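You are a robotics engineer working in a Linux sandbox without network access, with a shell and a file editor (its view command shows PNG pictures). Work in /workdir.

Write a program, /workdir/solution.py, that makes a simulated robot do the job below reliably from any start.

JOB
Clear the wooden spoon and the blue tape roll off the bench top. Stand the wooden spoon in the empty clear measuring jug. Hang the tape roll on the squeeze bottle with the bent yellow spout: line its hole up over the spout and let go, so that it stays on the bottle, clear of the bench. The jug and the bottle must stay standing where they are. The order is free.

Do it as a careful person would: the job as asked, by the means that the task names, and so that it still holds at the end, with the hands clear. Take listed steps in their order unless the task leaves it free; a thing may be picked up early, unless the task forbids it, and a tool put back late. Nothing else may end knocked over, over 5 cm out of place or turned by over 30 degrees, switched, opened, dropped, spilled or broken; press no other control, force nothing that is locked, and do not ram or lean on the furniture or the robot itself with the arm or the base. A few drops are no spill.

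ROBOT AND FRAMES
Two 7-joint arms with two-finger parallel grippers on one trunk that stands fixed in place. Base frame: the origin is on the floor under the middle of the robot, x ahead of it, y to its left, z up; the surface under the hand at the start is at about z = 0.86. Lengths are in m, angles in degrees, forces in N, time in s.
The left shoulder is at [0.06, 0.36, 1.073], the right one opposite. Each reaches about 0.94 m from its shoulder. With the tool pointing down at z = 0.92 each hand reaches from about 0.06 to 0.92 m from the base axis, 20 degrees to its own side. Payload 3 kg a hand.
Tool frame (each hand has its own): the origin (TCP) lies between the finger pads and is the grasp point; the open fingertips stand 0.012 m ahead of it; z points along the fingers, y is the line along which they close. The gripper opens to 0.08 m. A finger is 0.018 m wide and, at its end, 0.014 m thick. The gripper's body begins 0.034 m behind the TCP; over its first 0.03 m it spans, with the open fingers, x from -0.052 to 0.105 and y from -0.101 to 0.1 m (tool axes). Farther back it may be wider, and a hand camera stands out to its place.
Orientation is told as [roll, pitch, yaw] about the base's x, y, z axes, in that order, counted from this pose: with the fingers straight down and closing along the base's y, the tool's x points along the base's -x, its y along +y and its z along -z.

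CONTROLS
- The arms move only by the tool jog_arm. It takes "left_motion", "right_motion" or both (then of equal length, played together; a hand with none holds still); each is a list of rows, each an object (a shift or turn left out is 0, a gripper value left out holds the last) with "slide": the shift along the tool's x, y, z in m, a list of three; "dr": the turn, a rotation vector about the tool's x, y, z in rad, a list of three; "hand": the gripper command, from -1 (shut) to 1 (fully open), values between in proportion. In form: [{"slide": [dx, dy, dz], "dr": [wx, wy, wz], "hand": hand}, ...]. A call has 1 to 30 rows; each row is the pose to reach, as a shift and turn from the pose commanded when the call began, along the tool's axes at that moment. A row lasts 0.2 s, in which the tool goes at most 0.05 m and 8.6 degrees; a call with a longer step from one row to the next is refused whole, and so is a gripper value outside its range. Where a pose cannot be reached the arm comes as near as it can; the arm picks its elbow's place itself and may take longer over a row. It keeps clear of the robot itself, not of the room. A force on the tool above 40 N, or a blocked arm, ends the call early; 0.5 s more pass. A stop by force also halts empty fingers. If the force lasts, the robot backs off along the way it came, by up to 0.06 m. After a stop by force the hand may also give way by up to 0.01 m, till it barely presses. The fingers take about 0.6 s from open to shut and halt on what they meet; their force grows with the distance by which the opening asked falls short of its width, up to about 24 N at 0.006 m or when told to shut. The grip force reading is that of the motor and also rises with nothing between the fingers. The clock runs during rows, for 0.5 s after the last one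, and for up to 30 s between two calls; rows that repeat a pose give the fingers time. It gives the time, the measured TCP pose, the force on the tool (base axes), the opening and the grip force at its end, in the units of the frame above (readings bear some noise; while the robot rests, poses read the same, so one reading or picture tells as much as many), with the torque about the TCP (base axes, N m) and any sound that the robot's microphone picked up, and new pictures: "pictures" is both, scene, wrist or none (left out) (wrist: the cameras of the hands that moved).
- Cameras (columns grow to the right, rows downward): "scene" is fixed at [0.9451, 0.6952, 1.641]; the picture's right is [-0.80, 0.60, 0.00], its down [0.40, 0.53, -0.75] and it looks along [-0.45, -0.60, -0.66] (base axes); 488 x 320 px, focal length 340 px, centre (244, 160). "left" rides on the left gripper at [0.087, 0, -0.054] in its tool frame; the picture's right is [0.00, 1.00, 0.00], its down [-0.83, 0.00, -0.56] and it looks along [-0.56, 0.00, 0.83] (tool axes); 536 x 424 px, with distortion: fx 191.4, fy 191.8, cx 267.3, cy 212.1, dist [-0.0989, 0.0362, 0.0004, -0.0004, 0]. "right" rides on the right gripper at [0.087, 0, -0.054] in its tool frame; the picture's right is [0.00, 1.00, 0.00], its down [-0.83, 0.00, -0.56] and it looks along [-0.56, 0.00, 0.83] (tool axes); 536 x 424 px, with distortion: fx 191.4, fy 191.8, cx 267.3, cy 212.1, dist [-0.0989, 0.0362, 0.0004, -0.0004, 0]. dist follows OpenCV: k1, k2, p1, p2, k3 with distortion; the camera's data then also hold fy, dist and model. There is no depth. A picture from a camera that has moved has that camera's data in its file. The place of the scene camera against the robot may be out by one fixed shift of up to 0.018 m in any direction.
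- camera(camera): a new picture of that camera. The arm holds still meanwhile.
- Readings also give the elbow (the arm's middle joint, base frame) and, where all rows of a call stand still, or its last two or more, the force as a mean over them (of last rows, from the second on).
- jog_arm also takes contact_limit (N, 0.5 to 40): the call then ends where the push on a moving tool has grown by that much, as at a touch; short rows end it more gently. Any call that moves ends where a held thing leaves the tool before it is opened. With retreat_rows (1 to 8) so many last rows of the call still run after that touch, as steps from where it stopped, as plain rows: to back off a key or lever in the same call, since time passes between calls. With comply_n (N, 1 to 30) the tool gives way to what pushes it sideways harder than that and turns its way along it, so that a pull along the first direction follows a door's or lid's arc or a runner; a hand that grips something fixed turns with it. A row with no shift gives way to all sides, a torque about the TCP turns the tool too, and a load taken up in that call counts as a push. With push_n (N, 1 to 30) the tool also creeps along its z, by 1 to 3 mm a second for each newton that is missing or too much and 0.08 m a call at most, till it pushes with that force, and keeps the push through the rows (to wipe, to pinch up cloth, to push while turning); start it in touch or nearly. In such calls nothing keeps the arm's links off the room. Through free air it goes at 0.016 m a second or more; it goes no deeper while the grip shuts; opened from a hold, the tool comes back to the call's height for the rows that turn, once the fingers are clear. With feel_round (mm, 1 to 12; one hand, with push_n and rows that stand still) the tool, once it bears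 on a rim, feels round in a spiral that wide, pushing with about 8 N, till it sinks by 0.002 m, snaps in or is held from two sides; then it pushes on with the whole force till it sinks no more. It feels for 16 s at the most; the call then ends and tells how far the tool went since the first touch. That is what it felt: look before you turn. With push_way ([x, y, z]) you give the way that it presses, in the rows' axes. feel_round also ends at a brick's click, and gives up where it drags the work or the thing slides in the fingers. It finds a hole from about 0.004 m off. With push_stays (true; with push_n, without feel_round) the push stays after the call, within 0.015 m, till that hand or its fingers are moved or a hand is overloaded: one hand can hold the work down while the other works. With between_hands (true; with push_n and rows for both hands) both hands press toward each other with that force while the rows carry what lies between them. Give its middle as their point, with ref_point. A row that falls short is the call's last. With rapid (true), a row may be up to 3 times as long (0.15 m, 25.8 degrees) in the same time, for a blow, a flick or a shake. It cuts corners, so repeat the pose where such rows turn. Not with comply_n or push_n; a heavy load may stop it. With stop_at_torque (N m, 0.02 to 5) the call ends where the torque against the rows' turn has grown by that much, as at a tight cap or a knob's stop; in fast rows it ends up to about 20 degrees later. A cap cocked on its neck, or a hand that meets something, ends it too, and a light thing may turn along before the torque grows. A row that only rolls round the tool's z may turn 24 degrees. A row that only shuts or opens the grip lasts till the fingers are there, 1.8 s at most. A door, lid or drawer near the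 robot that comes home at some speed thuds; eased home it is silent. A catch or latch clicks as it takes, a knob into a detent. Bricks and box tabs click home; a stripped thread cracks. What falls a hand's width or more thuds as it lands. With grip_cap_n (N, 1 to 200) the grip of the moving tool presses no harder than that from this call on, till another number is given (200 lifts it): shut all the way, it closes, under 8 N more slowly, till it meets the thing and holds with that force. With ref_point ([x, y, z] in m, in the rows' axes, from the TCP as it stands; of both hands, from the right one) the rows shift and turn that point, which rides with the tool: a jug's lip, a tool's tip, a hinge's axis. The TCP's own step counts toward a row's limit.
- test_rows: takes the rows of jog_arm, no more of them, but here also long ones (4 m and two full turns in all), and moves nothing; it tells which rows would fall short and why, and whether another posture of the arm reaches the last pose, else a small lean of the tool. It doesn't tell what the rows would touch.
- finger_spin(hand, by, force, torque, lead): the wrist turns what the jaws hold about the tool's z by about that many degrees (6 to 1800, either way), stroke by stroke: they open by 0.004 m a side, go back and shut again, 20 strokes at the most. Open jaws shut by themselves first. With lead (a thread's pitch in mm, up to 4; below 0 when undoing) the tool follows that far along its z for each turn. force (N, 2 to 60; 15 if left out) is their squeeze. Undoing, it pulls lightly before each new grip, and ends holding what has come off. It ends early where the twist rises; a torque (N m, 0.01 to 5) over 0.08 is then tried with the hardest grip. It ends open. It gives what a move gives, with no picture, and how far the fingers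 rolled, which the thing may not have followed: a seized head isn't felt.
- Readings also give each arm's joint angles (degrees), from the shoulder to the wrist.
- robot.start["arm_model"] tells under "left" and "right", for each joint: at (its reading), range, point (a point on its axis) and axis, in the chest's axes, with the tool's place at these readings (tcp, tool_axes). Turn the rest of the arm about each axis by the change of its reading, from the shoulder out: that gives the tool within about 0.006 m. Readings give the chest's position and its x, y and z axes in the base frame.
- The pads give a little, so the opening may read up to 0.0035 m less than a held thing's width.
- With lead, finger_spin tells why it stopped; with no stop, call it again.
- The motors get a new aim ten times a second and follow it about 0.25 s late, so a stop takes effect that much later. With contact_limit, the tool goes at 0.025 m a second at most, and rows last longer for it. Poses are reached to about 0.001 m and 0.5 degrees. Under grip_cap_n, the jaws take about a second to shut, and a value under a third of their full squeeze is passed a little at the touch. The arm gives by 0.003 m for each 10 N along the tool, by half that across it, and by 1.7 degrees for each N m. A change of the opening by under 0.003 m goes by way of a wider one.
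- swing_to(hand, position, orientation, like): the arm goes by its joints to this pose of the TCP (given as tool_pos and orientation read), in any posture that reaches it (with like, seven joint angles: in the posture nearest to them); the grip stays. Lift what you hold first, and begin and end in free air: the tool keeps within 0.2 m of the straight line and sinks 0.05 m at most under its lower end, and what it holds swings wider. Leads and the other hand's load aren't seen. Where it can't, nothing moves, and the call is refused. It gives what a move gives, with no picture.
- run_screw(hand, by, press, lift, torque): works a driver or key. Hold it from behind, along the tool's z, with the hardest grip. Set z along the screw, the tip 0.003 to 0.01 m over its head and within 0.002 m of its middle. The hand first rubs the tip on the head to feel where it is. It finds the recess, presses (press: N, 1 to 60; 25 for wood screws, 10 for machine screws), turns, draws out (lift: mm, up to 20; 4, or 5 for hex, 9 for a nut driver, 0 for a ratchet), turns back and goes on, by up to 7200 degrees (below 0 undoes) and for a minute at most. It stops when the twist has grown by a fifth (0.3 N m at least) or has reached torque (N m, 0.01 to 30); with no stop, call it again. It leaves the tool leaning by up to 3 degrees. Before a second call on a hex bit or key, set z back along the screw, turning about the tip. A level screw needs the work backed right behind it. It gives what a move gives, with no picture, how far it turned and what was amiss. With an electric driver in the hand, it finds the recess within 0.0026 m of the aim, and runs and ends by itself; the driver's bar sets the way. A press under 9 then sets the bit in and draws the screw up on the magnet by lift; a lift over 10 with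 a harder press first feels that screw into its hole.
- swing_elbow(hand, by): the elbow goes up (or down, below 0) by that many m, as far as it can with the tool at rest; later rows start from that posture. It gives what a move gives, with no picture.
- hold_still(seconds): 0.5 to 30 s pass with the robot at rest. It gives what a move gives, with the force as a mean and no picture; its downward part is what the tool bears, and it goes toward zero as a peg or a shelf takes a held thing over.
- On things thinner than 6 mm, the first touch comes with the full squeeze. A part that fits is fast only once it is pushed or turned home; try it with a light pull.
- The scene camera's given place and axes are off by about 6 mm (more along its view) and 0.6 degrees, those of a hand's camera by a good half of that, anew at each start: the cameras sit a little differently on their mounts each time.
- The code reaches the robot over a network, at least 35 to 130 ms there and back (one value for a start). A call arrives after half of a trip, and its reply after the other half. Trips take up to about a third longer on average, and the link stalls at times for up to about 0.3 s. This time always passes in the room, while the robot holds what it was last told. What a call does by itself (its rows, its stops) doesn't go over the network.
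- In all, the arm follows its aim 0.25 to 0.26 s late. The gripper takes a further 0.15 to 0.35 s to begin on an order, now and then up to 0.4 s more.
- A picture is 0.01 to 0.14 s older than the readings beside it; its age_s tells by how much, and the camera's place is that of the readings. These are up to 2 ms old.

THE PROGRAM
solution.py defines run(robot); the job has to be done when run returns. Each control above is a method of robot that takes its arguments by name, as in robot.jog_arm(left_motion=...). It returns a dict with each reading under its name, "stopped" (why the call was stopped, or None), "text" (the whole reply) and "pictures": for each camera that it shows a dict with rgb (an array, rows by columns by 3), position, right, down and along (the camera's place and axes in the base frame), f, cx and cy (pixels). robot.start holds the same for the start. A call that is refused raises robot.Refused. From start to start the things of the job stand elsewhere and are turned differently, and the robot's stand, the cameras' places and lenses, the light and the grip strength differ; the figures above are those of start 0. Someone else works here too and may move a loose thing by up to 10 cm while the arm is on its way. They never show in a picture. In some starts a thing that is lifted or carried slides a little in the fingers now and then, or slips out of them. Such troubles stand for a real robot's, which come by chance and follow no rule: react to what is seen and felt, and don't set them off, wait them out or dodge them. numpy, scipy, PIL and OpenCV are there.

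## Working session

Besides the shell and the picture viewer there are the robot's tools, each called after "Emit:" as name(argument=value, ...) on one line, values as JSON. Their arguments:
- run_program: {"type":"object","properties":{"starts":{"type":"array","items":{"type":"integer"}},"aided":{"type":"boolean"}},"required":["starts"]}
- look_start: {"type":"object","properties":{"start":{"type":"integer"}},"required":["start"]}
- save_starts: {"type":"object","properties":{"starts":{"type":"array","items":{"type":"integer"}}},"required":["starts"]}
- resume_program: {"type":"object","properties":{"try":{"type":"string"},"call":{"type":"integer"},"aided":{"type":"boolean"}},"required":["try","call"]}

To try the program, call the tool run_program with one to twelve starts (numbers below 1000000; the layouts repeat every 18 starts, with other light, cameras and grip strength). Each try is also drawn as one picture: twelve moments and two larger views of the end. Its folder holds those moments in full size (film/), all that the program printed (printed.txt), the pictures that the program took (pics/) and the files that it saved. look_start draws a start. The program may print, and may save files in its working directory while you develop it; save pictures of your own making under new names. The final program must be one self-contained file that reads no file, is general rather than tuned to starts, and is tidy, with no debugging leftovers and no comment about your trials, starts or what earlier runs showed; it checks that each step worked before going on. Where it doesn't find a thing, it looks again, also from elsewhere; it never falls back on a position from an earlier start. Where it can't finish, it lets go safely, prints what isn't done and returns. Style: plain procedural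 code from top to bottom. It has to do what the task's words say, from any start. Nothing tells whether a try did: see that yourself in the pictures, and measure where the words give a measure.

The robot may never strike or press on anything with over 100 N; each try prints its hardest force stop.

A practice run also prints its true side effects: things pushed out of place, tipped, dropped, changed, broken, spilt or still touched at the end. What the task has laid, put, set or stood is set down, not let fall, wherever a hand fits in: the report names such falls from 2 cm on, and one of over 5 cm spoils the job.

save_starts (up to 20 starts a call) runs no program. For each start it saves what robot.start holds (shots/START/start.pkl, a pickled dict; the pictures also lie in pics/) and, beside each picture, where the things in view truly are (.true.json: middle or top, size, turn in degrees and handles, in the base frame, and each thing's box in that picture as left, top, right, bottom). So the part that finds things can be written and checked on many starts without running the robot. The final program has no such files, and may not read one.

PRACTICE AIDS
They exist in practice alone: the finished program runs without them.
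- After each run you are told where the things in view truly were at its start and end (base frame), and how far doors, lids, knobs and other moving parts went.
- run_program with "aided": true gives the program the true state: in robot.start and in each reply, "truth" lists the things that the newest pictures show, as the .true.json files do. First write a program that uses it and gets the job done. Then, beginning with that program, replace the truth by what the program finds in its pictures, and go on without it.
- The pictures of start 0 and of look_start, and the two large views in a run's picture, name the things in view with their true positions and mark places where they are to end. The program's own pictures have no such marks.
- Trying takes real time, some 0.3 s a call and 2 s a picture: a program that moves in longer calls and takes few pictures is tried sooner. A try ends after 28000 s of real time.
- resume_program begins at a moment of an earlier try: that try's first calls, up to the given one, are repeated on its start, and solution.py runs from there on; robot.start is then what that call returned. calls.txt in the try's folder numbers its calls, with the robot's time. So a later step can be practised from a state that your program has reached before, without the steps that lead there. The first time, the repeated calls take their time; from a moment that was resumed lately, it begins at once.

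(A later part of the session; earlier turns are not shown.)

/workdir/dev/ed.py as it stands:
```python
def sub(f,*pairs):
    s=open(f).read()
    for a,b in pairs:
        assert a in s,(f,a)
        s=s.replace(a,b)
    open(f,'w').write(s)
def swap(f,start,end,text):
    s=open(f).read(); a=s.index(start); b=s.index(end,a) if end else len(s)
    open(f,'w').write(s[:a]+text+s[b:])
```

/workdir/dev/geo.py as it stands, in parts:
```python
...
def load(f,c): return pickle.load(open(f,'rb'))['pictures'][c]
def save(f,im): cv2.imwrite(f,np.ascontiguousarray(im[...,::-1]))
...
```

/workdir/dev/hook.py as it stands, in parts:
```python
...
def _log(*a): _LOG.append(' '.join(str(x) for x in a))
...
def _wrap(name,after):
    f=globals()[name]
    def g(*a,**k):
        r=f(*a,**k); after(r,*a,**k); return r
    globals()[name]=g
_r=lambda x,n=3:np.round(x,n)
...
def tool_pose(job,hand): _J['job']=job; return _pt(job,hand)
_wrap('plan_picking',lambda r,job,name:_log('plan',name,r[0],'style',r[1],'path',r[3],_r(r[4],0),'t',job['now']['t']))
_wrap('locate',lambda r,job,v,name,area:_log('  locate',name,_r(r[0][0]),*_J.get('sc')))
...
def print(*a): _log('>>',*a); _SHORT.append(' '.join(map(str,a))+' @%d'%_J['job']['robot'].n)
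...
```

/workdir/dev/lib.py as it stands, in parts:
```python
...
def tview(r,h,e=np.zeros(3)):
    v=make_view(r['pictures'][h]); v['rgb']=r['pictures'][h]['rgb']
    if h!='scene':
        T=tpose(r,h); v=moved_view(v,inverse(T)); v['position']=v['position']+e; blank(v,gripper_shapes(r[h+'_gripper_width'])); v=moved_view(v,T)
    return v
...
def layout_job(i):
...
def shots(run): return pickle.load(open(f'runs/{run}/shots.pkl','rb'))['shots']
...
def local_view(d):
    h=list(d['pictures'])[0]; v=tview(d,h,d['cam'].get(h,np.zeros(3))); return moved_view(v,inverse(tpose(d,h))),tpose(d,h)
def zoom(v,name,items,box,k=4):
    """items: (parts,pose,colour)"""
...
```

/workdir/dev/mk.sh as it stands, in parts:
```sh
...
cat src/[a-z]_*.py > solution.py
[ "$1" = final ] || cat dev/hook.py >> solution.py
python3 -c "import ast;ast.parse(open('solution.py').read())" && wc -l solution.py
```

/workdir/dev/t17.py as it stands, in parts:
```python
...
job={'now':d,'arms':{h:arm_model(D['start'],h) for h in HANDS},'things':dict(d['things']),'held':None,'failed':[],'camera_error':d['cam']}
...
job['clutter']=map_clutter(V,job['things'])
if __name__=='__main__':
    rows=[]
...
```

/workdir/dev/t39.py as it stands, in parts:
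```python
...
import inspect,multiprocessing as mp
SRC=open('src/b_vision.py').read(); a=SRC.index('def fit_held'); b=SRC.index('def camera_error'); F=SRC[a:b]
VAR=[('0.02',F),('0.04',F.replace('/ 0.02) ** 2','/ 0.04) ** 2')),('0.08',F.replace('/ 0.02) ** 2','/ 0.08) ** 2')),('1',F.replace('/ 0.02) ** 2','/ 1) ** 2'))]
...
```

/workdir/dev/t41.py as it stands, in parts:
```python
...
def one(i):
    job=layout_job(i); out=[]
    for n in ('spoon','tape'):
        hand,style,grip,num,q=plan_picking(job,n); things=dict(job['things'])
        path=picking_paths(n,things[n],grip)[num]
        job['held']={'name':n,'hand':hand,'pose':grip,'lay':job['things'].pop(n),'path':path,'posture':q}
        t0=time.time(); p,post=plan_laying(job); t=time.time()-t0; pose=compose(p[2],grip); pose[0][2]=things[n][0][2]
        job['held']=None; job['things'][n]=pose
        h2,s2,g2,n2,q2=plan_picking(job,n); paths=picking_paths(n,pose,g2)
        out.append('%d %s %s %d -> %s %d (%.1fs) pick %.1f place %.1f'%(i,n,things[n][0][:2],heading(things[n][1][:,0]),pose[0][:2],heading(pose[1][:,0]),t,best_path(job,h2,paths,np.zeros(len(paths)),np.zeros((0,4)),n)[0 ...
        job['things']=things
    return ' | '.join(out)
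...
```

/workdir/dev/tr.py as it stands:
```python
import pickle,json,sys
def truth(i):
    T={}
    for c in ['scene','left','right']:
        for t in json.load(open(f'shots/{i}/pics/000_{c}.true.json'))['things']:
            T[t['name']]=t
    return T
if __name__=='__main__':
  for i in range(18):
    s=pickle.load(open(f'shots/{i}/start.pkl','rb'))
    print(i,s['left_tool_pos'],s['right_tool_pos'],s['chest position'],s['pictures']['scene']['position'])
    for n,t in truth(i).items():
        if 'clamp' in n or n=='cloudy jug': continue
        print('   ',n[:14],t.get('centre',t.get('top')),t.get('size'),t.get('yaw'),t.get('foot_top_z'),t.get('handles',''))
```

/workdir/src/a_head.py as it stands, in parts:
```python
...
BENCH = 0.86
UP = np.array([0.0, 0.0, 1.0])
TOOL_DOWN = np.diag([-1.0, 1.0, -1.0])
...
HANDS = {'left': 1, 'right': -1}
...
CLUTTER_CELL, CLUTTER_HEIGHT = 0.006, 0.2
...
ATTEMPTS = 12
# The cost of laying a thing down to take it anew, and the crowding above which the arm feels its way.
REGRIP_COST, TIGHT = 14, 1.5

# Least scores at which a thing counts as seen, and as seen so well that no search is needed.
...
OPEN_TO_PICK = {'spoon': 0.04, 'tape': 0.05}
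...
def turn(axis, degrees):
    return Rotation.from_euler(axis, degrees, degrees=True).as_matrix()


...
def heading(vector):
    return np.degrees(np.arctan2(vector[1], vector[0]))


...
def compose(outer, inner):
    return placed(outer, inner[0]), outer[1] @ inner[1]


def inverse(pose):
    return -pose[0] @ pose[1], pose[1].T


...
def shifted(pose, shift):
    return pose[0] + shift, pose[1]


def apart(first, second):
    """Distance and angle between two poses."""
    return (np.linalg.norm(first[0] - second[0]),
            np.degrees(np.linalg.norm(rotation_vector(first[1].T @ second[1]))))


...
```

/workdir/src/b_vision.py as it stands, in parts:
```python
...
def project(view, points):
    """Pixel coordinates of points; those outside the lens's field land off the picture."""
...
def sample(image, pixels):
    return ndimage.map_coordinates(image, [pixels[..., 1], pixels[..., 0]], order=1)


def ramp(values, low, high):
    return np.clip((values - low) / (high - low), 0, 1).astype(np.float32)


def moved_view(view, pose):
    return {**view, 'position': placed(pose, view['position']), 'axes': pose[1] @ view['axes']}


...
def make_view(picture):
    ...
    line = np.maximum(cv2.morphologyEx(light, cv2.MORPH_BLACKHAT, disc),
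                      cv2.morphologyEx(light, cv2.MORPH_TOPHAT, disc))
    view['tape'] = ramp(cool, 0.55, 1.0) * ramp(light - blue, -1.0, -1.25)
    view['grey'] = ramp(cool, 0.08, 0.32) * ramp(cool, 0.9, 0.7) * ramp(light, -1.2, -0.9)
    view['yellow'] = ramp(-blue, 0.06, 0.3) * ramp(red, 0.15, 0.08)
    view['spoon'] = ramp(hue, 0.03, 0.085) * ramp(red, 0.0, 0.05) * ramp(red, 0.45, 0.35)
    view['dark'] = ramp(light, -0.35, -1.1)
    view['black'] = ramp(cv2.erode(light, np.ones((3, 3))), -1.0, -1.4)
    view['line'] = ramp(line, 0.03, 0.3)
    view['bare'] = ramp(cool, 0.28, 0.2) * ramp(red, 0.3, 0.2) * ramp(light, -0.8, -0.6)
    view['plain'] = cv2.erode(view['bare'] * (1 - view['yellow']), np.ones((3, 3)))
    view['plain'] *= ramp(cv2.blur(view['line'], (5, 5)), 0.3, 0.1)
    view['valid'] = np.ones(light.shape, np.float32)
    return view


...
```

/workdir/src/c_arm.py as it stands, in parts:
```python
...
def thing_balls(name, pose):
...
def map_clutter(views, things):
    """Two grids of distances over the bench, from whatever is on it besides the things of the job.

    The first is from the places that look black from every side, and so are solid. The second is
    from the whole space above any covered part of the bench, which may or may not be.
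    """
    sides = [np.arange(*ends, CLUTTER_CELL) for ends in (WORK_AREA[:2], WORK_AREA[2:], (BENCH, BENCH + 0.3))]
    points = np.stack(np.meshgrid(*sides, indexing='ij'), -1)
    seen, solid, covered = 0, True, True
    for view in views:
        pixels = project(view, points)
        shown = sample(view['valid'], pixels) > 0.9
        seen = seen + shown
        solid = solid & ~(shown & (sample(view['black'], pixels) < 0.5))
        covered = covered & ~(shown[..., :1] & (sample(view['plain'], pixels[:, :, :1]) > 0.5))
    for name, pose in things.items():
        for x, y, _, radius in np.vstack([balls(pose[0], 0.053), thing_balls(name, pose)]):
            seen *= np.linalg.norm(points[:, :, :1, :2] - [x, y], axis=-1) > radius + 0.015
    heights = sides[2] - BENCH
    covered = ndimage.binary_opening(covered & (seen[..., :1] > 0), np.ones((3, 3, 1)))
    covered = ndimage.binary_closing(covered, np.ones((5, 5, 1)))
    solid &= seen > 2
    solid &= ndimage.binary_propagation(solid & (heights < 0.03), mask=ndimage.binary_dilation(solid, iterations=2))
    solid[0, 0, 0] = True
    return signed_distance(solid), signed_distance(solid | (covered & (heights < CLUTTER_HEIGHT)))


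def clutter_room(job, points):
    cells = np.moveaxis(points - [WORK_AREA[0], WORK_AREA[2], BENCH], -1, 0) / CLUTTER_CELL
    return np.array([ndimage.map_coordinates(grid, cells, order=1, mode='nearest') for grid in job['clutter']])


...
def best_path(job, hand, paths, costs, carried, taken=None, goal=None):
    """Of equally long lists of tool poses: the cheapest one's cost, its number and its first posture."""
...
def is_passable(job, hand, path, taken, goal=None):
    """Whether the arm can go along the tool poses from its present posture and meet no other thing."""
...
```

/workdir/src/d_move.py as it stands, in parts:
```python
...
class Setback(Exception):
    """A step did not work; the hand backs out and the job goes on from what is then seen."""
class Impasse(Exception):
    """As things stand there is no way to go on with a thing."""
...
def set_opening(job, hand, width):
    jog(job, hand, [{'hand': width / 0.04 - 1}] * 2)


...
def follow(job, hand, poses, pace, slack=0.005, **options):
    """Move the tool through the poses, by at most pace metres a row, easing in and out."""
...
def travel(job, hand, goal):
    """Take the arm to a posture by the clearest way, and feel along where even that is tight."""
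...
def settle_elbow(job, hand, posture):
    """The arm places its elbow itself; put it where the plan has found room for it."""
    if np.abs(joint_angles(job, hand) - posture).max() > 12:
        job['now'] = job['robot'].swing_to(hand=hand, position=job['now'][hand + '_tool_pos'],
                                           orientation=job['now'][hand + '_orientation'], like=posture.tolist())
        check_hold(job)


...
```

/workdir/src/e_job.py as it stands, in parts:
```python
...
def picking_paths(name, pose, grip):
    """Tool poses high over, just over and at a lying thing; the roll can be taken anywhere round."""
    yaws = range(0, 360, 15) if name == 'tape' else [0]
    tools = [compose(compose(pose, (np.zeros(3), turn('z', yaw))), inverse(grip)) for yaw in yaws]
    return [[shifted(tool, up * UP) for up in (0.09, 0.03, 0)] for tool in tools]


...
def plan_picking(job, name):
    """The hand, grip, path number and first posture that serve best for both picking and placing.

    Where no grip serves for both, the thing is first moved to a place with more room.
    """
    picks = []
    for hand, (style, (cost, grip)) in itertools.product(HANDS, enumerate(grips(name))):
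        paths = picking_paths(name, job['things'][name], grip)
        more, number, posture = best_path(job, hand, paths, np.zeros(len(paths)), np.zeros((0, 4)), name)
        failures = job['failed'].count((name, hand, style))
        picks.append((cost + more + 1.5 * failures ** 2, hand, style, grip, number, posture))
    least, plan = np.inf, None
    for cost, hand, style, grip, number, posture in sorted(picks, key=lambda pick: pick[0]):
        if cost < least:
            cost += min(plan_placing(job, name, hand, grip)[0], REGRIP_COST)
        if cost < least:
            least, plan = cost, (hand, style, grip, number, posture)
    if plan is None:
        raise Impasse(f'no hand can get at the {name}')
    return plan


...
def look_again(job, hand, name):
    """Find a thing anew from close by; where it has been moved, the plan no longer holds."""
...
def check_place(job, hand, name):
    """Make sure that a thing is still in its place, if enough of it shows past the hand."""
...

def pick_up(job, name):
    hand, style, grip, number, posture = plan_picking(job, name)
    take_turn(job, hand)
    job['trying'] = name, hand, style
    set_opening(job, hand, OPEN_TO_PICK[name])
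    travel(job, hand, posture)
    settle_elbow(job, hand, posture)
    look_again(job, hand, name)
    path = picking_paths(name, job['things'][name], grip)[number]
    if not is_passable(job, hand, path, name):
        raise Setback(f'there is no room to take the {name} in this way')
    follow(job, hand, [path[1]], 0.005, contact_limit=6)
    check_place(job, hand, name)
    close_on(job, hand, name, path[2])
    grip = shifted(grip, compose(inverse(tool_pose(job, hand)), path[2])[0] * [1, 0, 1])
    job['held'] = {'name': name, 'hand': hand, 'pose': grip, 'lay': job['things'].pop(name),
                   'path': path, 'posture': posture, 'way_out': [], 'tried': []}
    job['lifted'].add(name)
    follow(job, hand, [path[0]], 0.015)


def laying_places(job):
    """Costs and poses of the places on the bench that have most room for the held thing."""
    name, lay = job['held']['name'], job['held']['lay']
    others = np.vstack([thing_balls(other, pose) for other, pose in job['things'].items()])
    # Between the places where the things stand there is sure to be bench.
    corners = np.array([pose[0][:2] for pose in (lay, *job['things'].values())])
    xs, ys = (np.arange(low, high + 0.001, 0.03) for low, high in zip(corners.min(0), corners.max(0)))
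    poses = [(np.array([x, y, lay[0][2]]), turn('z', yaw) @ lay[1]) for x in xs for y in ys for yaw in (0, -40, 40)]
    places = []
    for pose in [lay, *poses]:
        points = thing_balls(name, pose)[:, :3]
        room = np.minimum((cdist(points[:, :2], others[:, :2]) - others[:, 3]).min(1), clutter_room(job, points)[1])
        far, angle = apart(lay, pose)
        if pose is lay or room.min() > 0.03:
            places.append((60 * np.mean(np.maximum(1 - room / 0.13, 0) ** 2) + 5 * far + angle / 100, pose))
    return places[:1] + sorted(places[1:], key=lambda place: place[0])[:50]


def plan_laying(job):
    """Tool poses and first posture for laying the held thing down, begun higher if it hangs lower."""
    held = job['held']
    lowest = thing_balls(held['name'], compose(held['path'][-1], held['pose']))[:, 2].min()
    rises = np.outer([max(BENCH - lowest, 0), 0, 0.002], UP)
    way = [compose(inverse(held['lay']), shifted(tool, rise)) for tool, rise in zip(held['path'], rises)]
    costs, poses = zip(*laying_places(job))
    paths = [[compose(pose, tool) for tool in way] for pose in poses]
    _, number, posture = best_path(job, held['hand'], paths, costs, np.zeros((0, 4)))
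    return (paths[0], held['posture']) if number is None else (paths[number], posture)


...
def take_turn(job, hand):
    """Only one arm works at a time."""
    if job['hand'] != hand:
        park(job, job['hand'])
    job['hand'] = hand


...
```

```bash
cd /workdir && cat > /tmp/e1.py <<'E'
exec(open('dev/ed.py').read())
sub('src/a_head.py',("""# The cost of laying a thing down to take it anew, and the crowding above which the arm feels its way.
REGRIP_COST, TIGHT = 14, 1.5
""","""# The costs of laying a thing down to take it anew and of first sliding the spoon along the bench.
REGRIP_COST, SLIDING_COST = 14, 5
# The crowding above which the arm feels its way.
TIGHT = 1.5
"""))
f='src/e_job.py'
sub(f,('''    """The hand, grip, path number and first posture that serve best for both picking and placing.
''','''    """The least cost of picking and placing, with its hand, style, grip, path number and first posture.
'''),
("""    if plan is None:
        raise Impasse(f'no hand can get at the {name}')
    return plan
""",'''    return least, plan


def room_around(job, name, pose):
    """How far each part of a thing would be from anything else, if it lay at a pose."""
    others = np.vstack([thing_balls(other, at) for other, at in job['things'].items() if other != name])
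    points = thing_balls(name, pose)[:, :3]
    return np.minimum((cdist(points[:, :2], others[:, :2]) - others[:, 3]).min(1), clutter_room(job, points)[1])


def roomy_places(job, name, lay, yaws):
    """Costs and poses of places for a thing that lay at a pose, the best first."""
    # Between the places where the things stand there is sure to be bench.
    corners = np.array([pose[0][:2] for pose in (lay, *job['things'].values())])
    xs, ys = (np.linspace(low, high, int((high - low) / 0.02) + 2) for low, high in zip(corners.min(0), corners.max(0)))
    places = []
    for x, y, yaw in itertools.product(xs, ys, yaws):
        pose = np.array([x, y, lay[0][2]]), turn('z', yaw) @ lay[1]
        room = room_around(job, name, pose)
        if room.min() > 0.02:
            cost = 60 * np.mean(np.maximum(1 - room / 0.13, 0) ** 2) + 5 * apart(lay, pose)[0] + abs(yaw) / 100
            places.append((cost, pose))
    return sorted(places, key=lambda place: place[0])


def plan_sliding(job):
    """The least cost of sliding the spoon clear and then taking it, with its hand, path and first posture."""
    lay = job['things']['spoon']
    least_room = min(room_around(job, 'spoon', lay).min(), 0.015) - 0.002
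    shifts, costs, paths = [], [], []
    for _, pose in roomy_places(job, 'spoon', lay, [0]):
        shift = pose[0] - lay[0]
        if len(shifts) < 6 and all(np.linalg.norm(shift - other) > 0.05 for other in shifts) and all(
                room_around(job, 'spoon', shifted(lay, part * shift)).min() > least_room for part in np.arange(1, 12) / 12):
            shifts.append(shift)
    for shift in shifts:
        cost = plan_picking({**job, 'things': {**job['things'], 'spoon': shifted(lay, shift)}}, 'spoon')[0]
        for x, yaw in itertools.product((0.105, 0.04, -0.03, -0.1), range(0, 360, 30)):
            tool = compose(lay, ([x, 0, 0.014], turn('z', yaw) @ TOOL_DOWN))
            paths.append([shifted(tool, step) for step in (0.09 * UP, 0.025 * UP, 0, shift / 3, shift / 1.5, shift)])
            costs.append(cost + 5 * np.linalg.norm(shift) + (x < 0.1))
    least, plan = np.inf, None
    for hand in HANDS if paths else ():
        cost, number, posture = best_path(job, hand, paths, costs, np.zeros((0, 4)), 'spoon')
        if cost < least:
            least, plan = cost, (hand, [compose(inverse(lay), tool) for tool in paths[number]], posture)
    return least + SLIDING_COST * (1 + job['failed'].count('sliding')), plan
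'''),
("""def pick_up(job, name):
    hand, style, grip, number, posture = plan_picking(job, name)
    take_turn(job, hand)
    job['trying'] = name, hand, style
    set_opening(job, hand, OPEN_TO_PICK[name])
    travel(job, hand, posture)
    settle_elbow(job, hand, posture)
    look_again(job, hand, name)
    path = picking_paths(name, job['things'][name], grip)[number]
    if not is_passable(job, hand, path, name):
        raise Setback(f'there is no room to take the {name} in this way')
    follow(job, hand, [path[1]], 0.005, contact_limit=6)
    check_place(job, hand, name)
""",'''def hover_over(job, hand, name, posture, width):
    take_turn(job, hand)
    set_opening(job, hand, width)
    travel(job, hand, posture)
    settle_elbow(job, hand, posture)
    look_again(job, hand, name)


def close_in(job, hand, name, path):
    """Feel the way down to just over a lying thing, and see that it is still there."""
    if not is_passable(job, hand, path, name):
        raise Setback(f'there is no room to get at the {name} in this way')
    follow(job, hand, [path[1]], 0.005, contact_limit=6)
    check_place(job, hand, name)


def slide_spoon(job, hand, way, posture):
    """Set the shut fingertips on the spoon and draw it along the bench under light pressure."""
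    job['trying'] = 'sliding'
    hover_over(job, hand, 'spoon', posture, 0.002)
    path = [compose(job['things']['spoon'], tool) for tool in way]
    close_in(job, hand, 'spoon', path)
    follow(job, hand, [path[2]], 0.003, slack=0.012, contact_limit=2)
    job['surveyed'] = False
    end = shifted(tool_pose(job, hand), path[-1][0] - path[2][0])
    follow(job, hand, [end], 0.005, slack=0.015, push_n=3, contact_limit=12)
    follow(job, hand, [shifted(end, 0.09 * UP)], 0.015)


def pick_up(job, name, hand, style, grip, number, posture):
    job['trying'] = name, hand, style
    hover_over(job, hand, name, posture, OPEN_TO_PICK[name])
    path = picking_paths(name, job['things'][name], grip)[number]
    close_in(job, hand, name, path)
'''),
("""        pick_up(job, name)
""","""        cost, plan = plan_picking(job, name)
        if name == 'spoon' and cost > 2 * SLIDING_COST:
            less, sliding = plan_sliding(job)
            if less < cost:
                slide_spoon(job, *sliding)
                return False
        if plan is None:
            raise Impasse(f'no hand can get at the {name}')
        pick_up(job, name, *plan)
"""),
("""    costs, poses = zip(*laying_places(job))
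""","""    costs, poses = zip((REGRIP_COST, held['lay']), *roomy_places(job, held['name'], held['lay'], (0, -40, 40))[:80])
"""))
swap(f,"def laying_places","def plan_laying","")
sub('dev/hook.py',("_wrap('plan_picking',lambda r,job,name:_log('plan',name,r[0],'style',r[1],'path',r[3],_r(r[4],0),'t',job['now']['t']))",
"_wrap('plan_picking',lambda r,job,name:_log('plan',name,'cost %.1f'%r[0],r[1] and (r[1][0],'style',r[1][1],'path',int(r[1][3]),_r(r[1][4],0).tolist()),'t',job['now']['t']))\n_wrap('plan_sliding',lambda r,job:_log('slide cost %.1f'%r[0],r[1] and (r[1][0],_r(r[1][1][2][0]).tolist(),_r(r[1][1][-1][0]).tolist())))"))
for t in ('t7','t21','t41'):
    s=open(f'dev/{t}.py').read().replace('plan_picking(job,n)','plan_picking(job,n)[1]'); open(f'dev/{t}.py','w').write(s)
E
python3 /tmp/e1.py; awk 'length>120' src/*.py; cat > dev/t42.py <<'E'
import sys; sys.argv=['x','039_start2102','86','spoon']
exec(open('dev/t17.py').read().replace("__name__=='__main__'","0"))
def show(job):
    t0=time.time(); c,p=plan_picking(job,'spoon'); s,q=plan_sliding(job); lay=job['things']['spoon']
    print('at',lay[0][:2],'pick %.1f slide %.1f'%(c,s),q and (q[0],q[1][2][0],round(heading(q[1][2][1][:,0])),lay[1]@(q[1][-1][0]-q[1][2][0])),'%.1fs'%(time.time()-t0))
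    if q and s<c:
        job['things']['spoon']=shifted(lay,lay[1]@(q[1][-1][0]-q[1][2][0])); print('   then %.1f'%plan_picking(job,'spoon')[0])
show(job)
for i in (1,5): show(layout_job(i))
E
OMP_NUM_THREADS=1 python3 dev/t42.py
```

```text
                room_around(job, 'spoon', shifted(lay, part * shift)).min() > least_room for part in np.arange(1, 12) / 12):
at [ 0.672 -0.451] pick 23.1 slide 51.8 ('right', array([ 0.105, -0.   ,  0.014]), -30, array([-0.017,  0.393,  0.   ])) 7.3s
at [ 0.783 -0.043] pick 21.4 slide 17.7 ('right', array([0.04 , 0.   , 0.014]), -90, array([-0.098,  0.045,  0.   ])) 8.8s
   then 1.8
at [ 0.732 -0.047] pick 14.8 slide 27.0 ('right', array([0.105, 0.   , 0.014]), 90, array([-0.026,  0.1  ,  0.   ])) 8.9s
```

```bash
cd /workdir && cat > dev/t43.py <<'E'
from lib import *
def one(i):
    job=layout_job(i); base=dict(job['things']); rng=np.random.default_rng(i); out=[]
    for kind,cnt in(('moved',16),('drop',16)):
      k=0
      while k<cnt:
        a=rng.uniform(0,2*np.pi); r=rng.uniform(.04,.1); d=np.array([np.cos(a),np.sin(a),0])
        if kind=='moved': p=(base['spoon'][0]+r*d,turn('z',rng.uniform(-10,10))@base['spoon'][1])
        else:
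            c=base['spoon'][0]+rng.uniform(0,1)*(base['jug'][0]-base['spoon'][0])*[1,1,0]+rng.uniform(0,.15)*d; p=(c,turn('z',rng.uniform(0,360)))
        B=thing_balls('spoon',p); O=np.vstack([thing_balls(m,q) for m,q in base.items() if m!='spoon'])
        low=B.copy(); low[:,2]=BENCH+.01
        if (cdist(B[:,:2],O[:,:2])-O[:,3]-B[:,3:]).min()<0.0 or (clutter_room(job,low[:,:3])[1]-B[:,3]).min()<0.0 or p[0][0]<0.48: continue
        k+=1; job['things']={**base,'spoon':p}
        c,plan=plan_picking(job,'spoon'); s,q=plan_sliding(job) if c>10 else (np.inf,None)
        out.append((i,kind,c,s,p[0][:2].round(3),round(heading(p[1][:,0])),q and (q[1][2][0][0],(p[1]@(q[1][-1][0]-q[1][2][0]))[:2].round(2))))
    return out
import multiprocessing as mp
R=sum(mp.Pool(2).map(one,range(18),1),[]); pickle.dump(R,open('/tmp/t43.pkl','wb'))
for m in('moved','drop'):
    A=np.array([r[2:4] for r in R if r[1]==m]); print(m,len(A),'pick>10,16,24,inf',[(A[:,0]>t).sum() for t in (10,16,24,1e9)],'best',[(A.min(1)>t).sum() for t in (10,16,24,1e9)])
for r in R:
    if r[2]>15: print(r[0],r[1],'%.1f %.1f'%r[2:4],*r[4:])
E
OMP_NUM_THREADS=1 timeout 1500 python3 dev/t43.py
```

```text
Still running in the background as job /tmp/bash_jobs.1000/6bdf46b5e81f (pid 2453).
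```

```bash
cat /tmp/bash_jobs.1000/6bdf46b5e81f/stdout | sed 's/np.float64//; s/array//' | cut -c1-110; cat /tmp/bash_jobs.1000/6bdf46b5e81f/stderr
```

```text
moved 288 pick>10,16,24,inf [np.int64(32), np.int64(23), np.int64(11), np.int64(1)] best [np.int64(21), np.int
drop 288 pick>10,16,24,inf [np.int64(57), np.int64(41), np.int64(21), np.int64(4)] best [np.int64(30), np.int6
0 drop 34.5 27.1 [ 0.737 -0.395] 89 ((0.10499999999999998), ([-0.08,  0.31]))
0 drop 36.9 6.7 [ 0.716 -0.309] 116 ((0.10500000000000004), ([-0.08,  0.19]))
1 moved 40.1 31.2 [ 0.813 -0.1  ] -96 ((0.10499999999999995), ([-0.11, -0.11]))
1 moved 27.5 26.1 [ 0.796 -0.119] -89 ((-0.029999999999999985), ([-0.09,  0.12]))
1 moved 26.9 24.7 [ 0.795 -0.093] -91 ((-0.03), ([-0.08, -0.02]))
1 moved 17.6 18.1 [ 0.766 -0.132] -101 ((-0.030000000000000006), ([-0.09,  0.17]))
1 moved 33.3 21.6 [0.785 0.043] -103 ((0.10499999999999998), ([-0.02, -0.08]))
1 moved 35.6 27.1 [ 0.804 -0.081] -90 ((0.039999999999999994), ([-0.12,  0.08]))
1 moved inf 30.7 [0.815 0.011] -101 ((0.10499999999999995), ([-0.08, -0.05]))
1 moved 17.2 9.8 [ 0.765 -0.09 ] -99 ((0.04000000000000001), ([-0.05,  0.07]))
1 moved 19.3 15.7 [ 0.771 -0.121] -98 ((0.03999999999999996), ([-0.05,  0.1 ]))
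1 moved 17.7 9.9 [ 0.768 -0.088] -99 ((0.03999999999999997), ([-0.05,  0.07]))
1 drop 26.6 12.1 [ 0.717 -0.181] 75 ((0.105), ([-0.02, -0.03]))
1 drop 28.4 18.1 [ 0.74  -0.204] -56 ((0.039999999999999925), ([-0.02,  0.13]))
1 drop 22.4 19.7 [ 0.784 -0.161] 71 ((-0.09999999999999998), ([-0.04, -0.05]))
2 drop 23.1 14.3 [ 0.604 -0.355] -33 ((0.040000000000000036), ([-0.  ,  0.02]))
3 drop 21.1 6.4 [ 0.586 -0.296] 71 ((0.10499999999999997), ([-0.  ,  0.15]))
4 drop 25.8 6.8 [ 0.799 -0.322] 123 ((0.10499999999999998), ([-0.15,  0.17]))
4 drop 34.1 6.5 [ 0.776 -0.337] 127 ((0.10499999999999998), ([-0.1 ,  0.15]))
5 moved 31.7 34.4 [ 0.762 -0.13 ] -91 ((0.10499999999999998), ([-0.06,  0.22]))
5 moved 35.9 36.8 [ 0.767 -0.1  ] -91 ((0.10500000000000002), ([-0.06,  0.19]))
5 moved 18.9 19.5 [ 0.713 -0.086] -90 ((0.10500000000000001), ([-0.01,  0.18]))
5 moved 18.2 25.6 [ 0.692 -0.13 ] -96 ((-0.030000000000000013), ([0.01, 0.  ]))
5 moved 20.8 22.1 [ 0.721 -0.086] -91 ((0.10500000000000002), ([-0.02,  0.14]))
5 moved 32.1 28.7 [ 0.752 -0.102] -98 ((0.10500000000000001), ([-0.04,  0.16]))
5 moved 17.3 32.7 [ 0.705 -0.109] -97 ((-0.030000000000000002), ([ 0.  , -0.02]))
5 drop 19.8 24.2 [ 0.719 -0.074] 77 ((0.03999999999999998), ([-0.01, -0.11]))
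5 drop 48.1 28.6 [ 0.698 -0.073] 69 ((0.040000000000000036), ([ 0.01, -0.11]))
5 drop 19.9 8.5 [0.687 0.07 ] 132 ((0.10499999999999998), ([-0.07,  0.14]))
5 drop 20.9 48.5 [ 0.703 -0.083] 112 ((-0.10000000000000003), ([-0.02,  0.14]))
5 drop inf inf [ 0.612 -0.065] 38 None
5 drop 38.0 24.4 [ 0.684 -0.089] 79 ((0.03999999999999999), ([ 0.02, -0.1 ]))
5 drop 30.9 37.2 [ 0.558 -0.079] 164 ((0.10500000000000004), ([-0.  , -0.01]))
5 drop 26.9 inf [ 0.649 -0.178] -105 None
5 drop 23.8 37.0 [ 0.722 -0.139] 99 ((-0.030000000000000027), ([-0.02,  0.13]))
5 drop inf inf [ 0.647 -0.253] 26 None
5 drop 18.5 inf [ 0.665 -0.115] -85 None
6 drop 19.0 7.4 [ 0.56  -0.277] 162 ((0.040000000000000036), ([0.01, 0.11]))
7 drop 31.0 18.0 [ 0.779 -0.287] 122 ((0.10499999999999998), ([-0.04,  0.07]))
8 drop 22.9 6.9 [ 0.638 -0.142] 112 ((0.10499999999999998), ([-0.07,  0.15]))
9 moved 16.0 6.6 [ 0.743 -0.138] -77 ((0.10499999999999993), ([-0.08, -0.05]))
9 moved 21.9 8.2 [ 0.721 -0.071] -94 ((0.10499999999999994), ([-0.04, -0.  ]))
9 drop inf 6.7 [ 0.518 -0.298] 46 ((0.10500000000000001), ([0.12, 0.19]))
9 drop 23.9 11.4 [ 0.557 -0.278] 128 ((0.10500000000000004), ([0.08, 0.07]))
9 drop 21.2 8.3 [ 0.554 -0.267] 140 ((0.039999999999999925), ([0.06, 0.06]))
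11 moved 17.8 6.4 [0.611 0.175] -129 ((0.10499999999999998), ([-0.05, -0.02]))
12 drop 20.6 9.6 [ 0.61  -0.309] 105 ((0.10499999999999993), ([0.03, 0.15]))
12 drop 30.2 27.1 [ 0.762 -0.008] -110 ((0.10500000000000001), ([-0.13, -0.09]))
12 drop 19.8 6.6 [ 0.52  -0.041] 80 ((0.10499999999999998), ([ 0.14, -0.06]))
12 drop 22.7 12.5 [ 0.536 -0.138] -41 ((0.10500000000000004), ([ 0.06, -0.08]))
12 drop 17.0 16.0 [ 0.626 -0.12 ] -22 ((0.040000000000000036), ([-0.05, -0.06]))
13 moved 26.6 7.4 [ 0.677 -0.032] 6 ((0.040000000000000036), ([-0.05,  0.09]))
13 moved 26.3 7.9 [ 0.674 -0.041] 7 ((0.040000000000000036), ([-0.05,  0.09]))
13 moved 18.3 6.4 [ 0.64  -0.003] 21 ((0.1050000000000001), ([-0.01,  0.11]))
13 drop 22.8 49.9 [ 0.685 -0.215] -127 ((0.10500000000000001), ([0.04, 0.  ]))
13 drop 26.6 6.9 [ 0.734 -0.053] 93 ((0.10499999999999998), ([-0.03,  0.15]))
13 drop 16.1 7.7 [ 0.658 -0.075] 151 ((0.10499999999999998), ([-0.03,  0.21]))
13 drop 25.1 6.8 [ 0.621 -0.058] 155 ((0.10499999999999987), ([0.  , 0.19]))
13 drop 18.5 6.4 [ 0.583 -0.016] 47 ((0.10499999999999998), ([0.04, 0.13]))
14 drop 41.8 15.2 [ 0.574 -0.269] 19 ((0.040000000000000036), ([0.01, 0.25]))
14 drop 25.5 35.3 [ 0.499 -0.293] 24 ((0.10500000000000004), ([0.06, 0.08]))
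14 drop 39.4 27.0 [ 0.577 -0.292] 8 ((0.10499999999999998), ([-0.01,  0.35]))
14 drop 19.3 8.4 [ 0.507 -0.23 ] 33 ((0.10499999999999993), ([0.04, 0.05]))
15 drop inf 6.4 [ 0.598 -0.146] 131 ((0.10500000000000004), ([-0.02,  0.14]))
17 moved 22.6 6.3 [ 0.546 -0.067] 157 ((0.10499999999999998), ([0.05, 0.05]))
```

```bash
cd /workdir && cat > dev/t44.py <<'E'
exec(open('dev/lib.py').read())
ims=[]
for run in sys.argv[1:]:
    S=shots(run); row=[]
    for d in (S[0],S[2]):
        v,T=local_view(d); v=moved_view(v,T)
        c=project(v,np.array([0.8,-0.12,BENCH])).astype(int); box=(c[0]-130,c[0]+130,c[1]-55,c[1]+45)
        row+=[zoom(v,k,[],box,3) for k in ('rgb','plain')]
    ims.append(np.vstack([np.hstack(row[:2]),np.hstack(row[2:])]))
save('pics/t23.png',np.vstack(ims))
E
OMP_NUM_THREADS=1 python3 dev/t44.py 039_start1013 039_start1017
```

```text
(no output)
```

View /workdir/pics/t23.png

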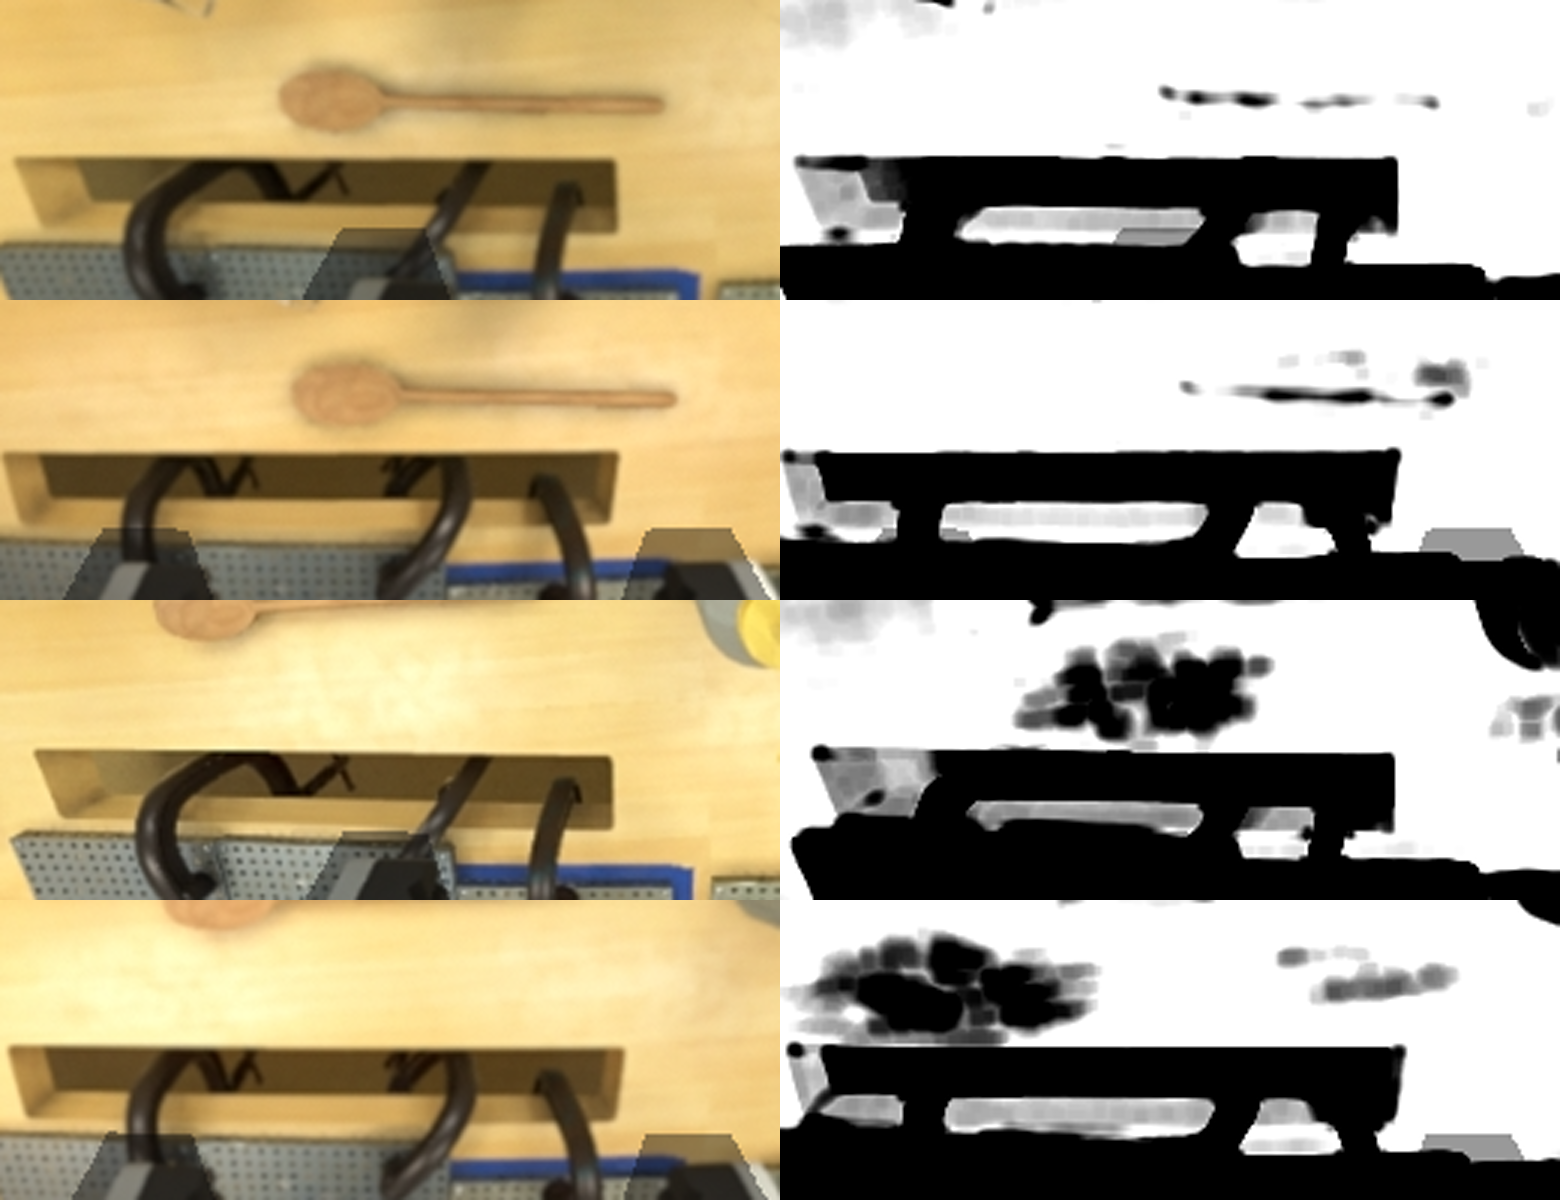

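```bash
cd /workdir && cat > /tmp/e1.py <<'E'
exec(open('dev/ed.py').read())
sub('src/b_vision.py',("""    view['line'] = ramp(line""","""    view['hole'] = ramp(light, -0.5, -0.8) * ramp(cool, 0.2, 0.05)
    view['line'] = ramp(line"""))
f='src/c_arm.py'
sub(f,("""    from the whole space above any covered part of the bench, which may or may not be.
""","""    from the whole space above any covered part of the bench, which may or may not be; a hole in
    the bench, which shows the colour of wood or floor in the shade, counts but has no height.
"""),
("seen, solid, covered = 0, True, True","seen, hole, solid, covered = 0, 0, True, True"),
("""        covered = covered & ~(shown""","""        hole = hole + (shown[..., :1] & (sample(view['hole'], pixels[:, :, :1]) > 0.5))
        covered = covered & ~(shown"""),
("""    solid &= seen > 2
""","""    hole = ndimage.binary_dilation(ndimage.binary_opening(hole > 1, np.ones((3, 3, 1))), np.ones((5, 5, 1)))
    tops = np.where(ndimage.binary_opening(covered & ~hole, np.ones((3, 3, 1))), CLUTTER_HEIGHT, CLUTTER_CELL / 2)
    solid &= seen > 2
"""),("(heights < CLUTTER_HEIGHT)","(heights < tops)"))
E
python3 /tmp/e1.py; cat > dev/t45.py <<'E'
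exec(open('dev/lib.py').read())
ims=[]
for run in sys.argv[1:]:
    D=pickle.load(open(f'runs/{run}/shots.pkl','rb')); S=D['shots']; d=S[4]
    V=[tview(x,list(x['pictures'])[0],d['cam'][list(x['pictures'])[0]]) for x in S[:4]]+[tview(D['start'],h,d['cam'][h]) for h in HANDS]
    C=map_clutter(V,d['things'])
    im=np.zeros(C[0].shape[:2]+(3,),np.uint8)+255
    im[C[1][...,0]<=0]=(255,220,150); im[C[1][...,8]<=0]=(180,180,180); im[(C[0]<=0).any(2)]=(0,0,0);im[(C[0][...,7:]<=0).any(2)]=(150,0,0)
    ims.append(cv2.resize(im[45:110],None,fx=3,fy=3,interpolation=cv2.INTER_NEAREST))
n=len(ims)//2; save('pics/t23.png',np.hstack([np.vstack(ims[:n]),np.vstack(ims[n:])]))
E
OMP_NUM_THREADS=1 python3 dev/t45.py 039_start{1013,1017,1019,2102,2136,2054} 023_start{205,207,208,209,210,211}
```

```text
(no output)
```

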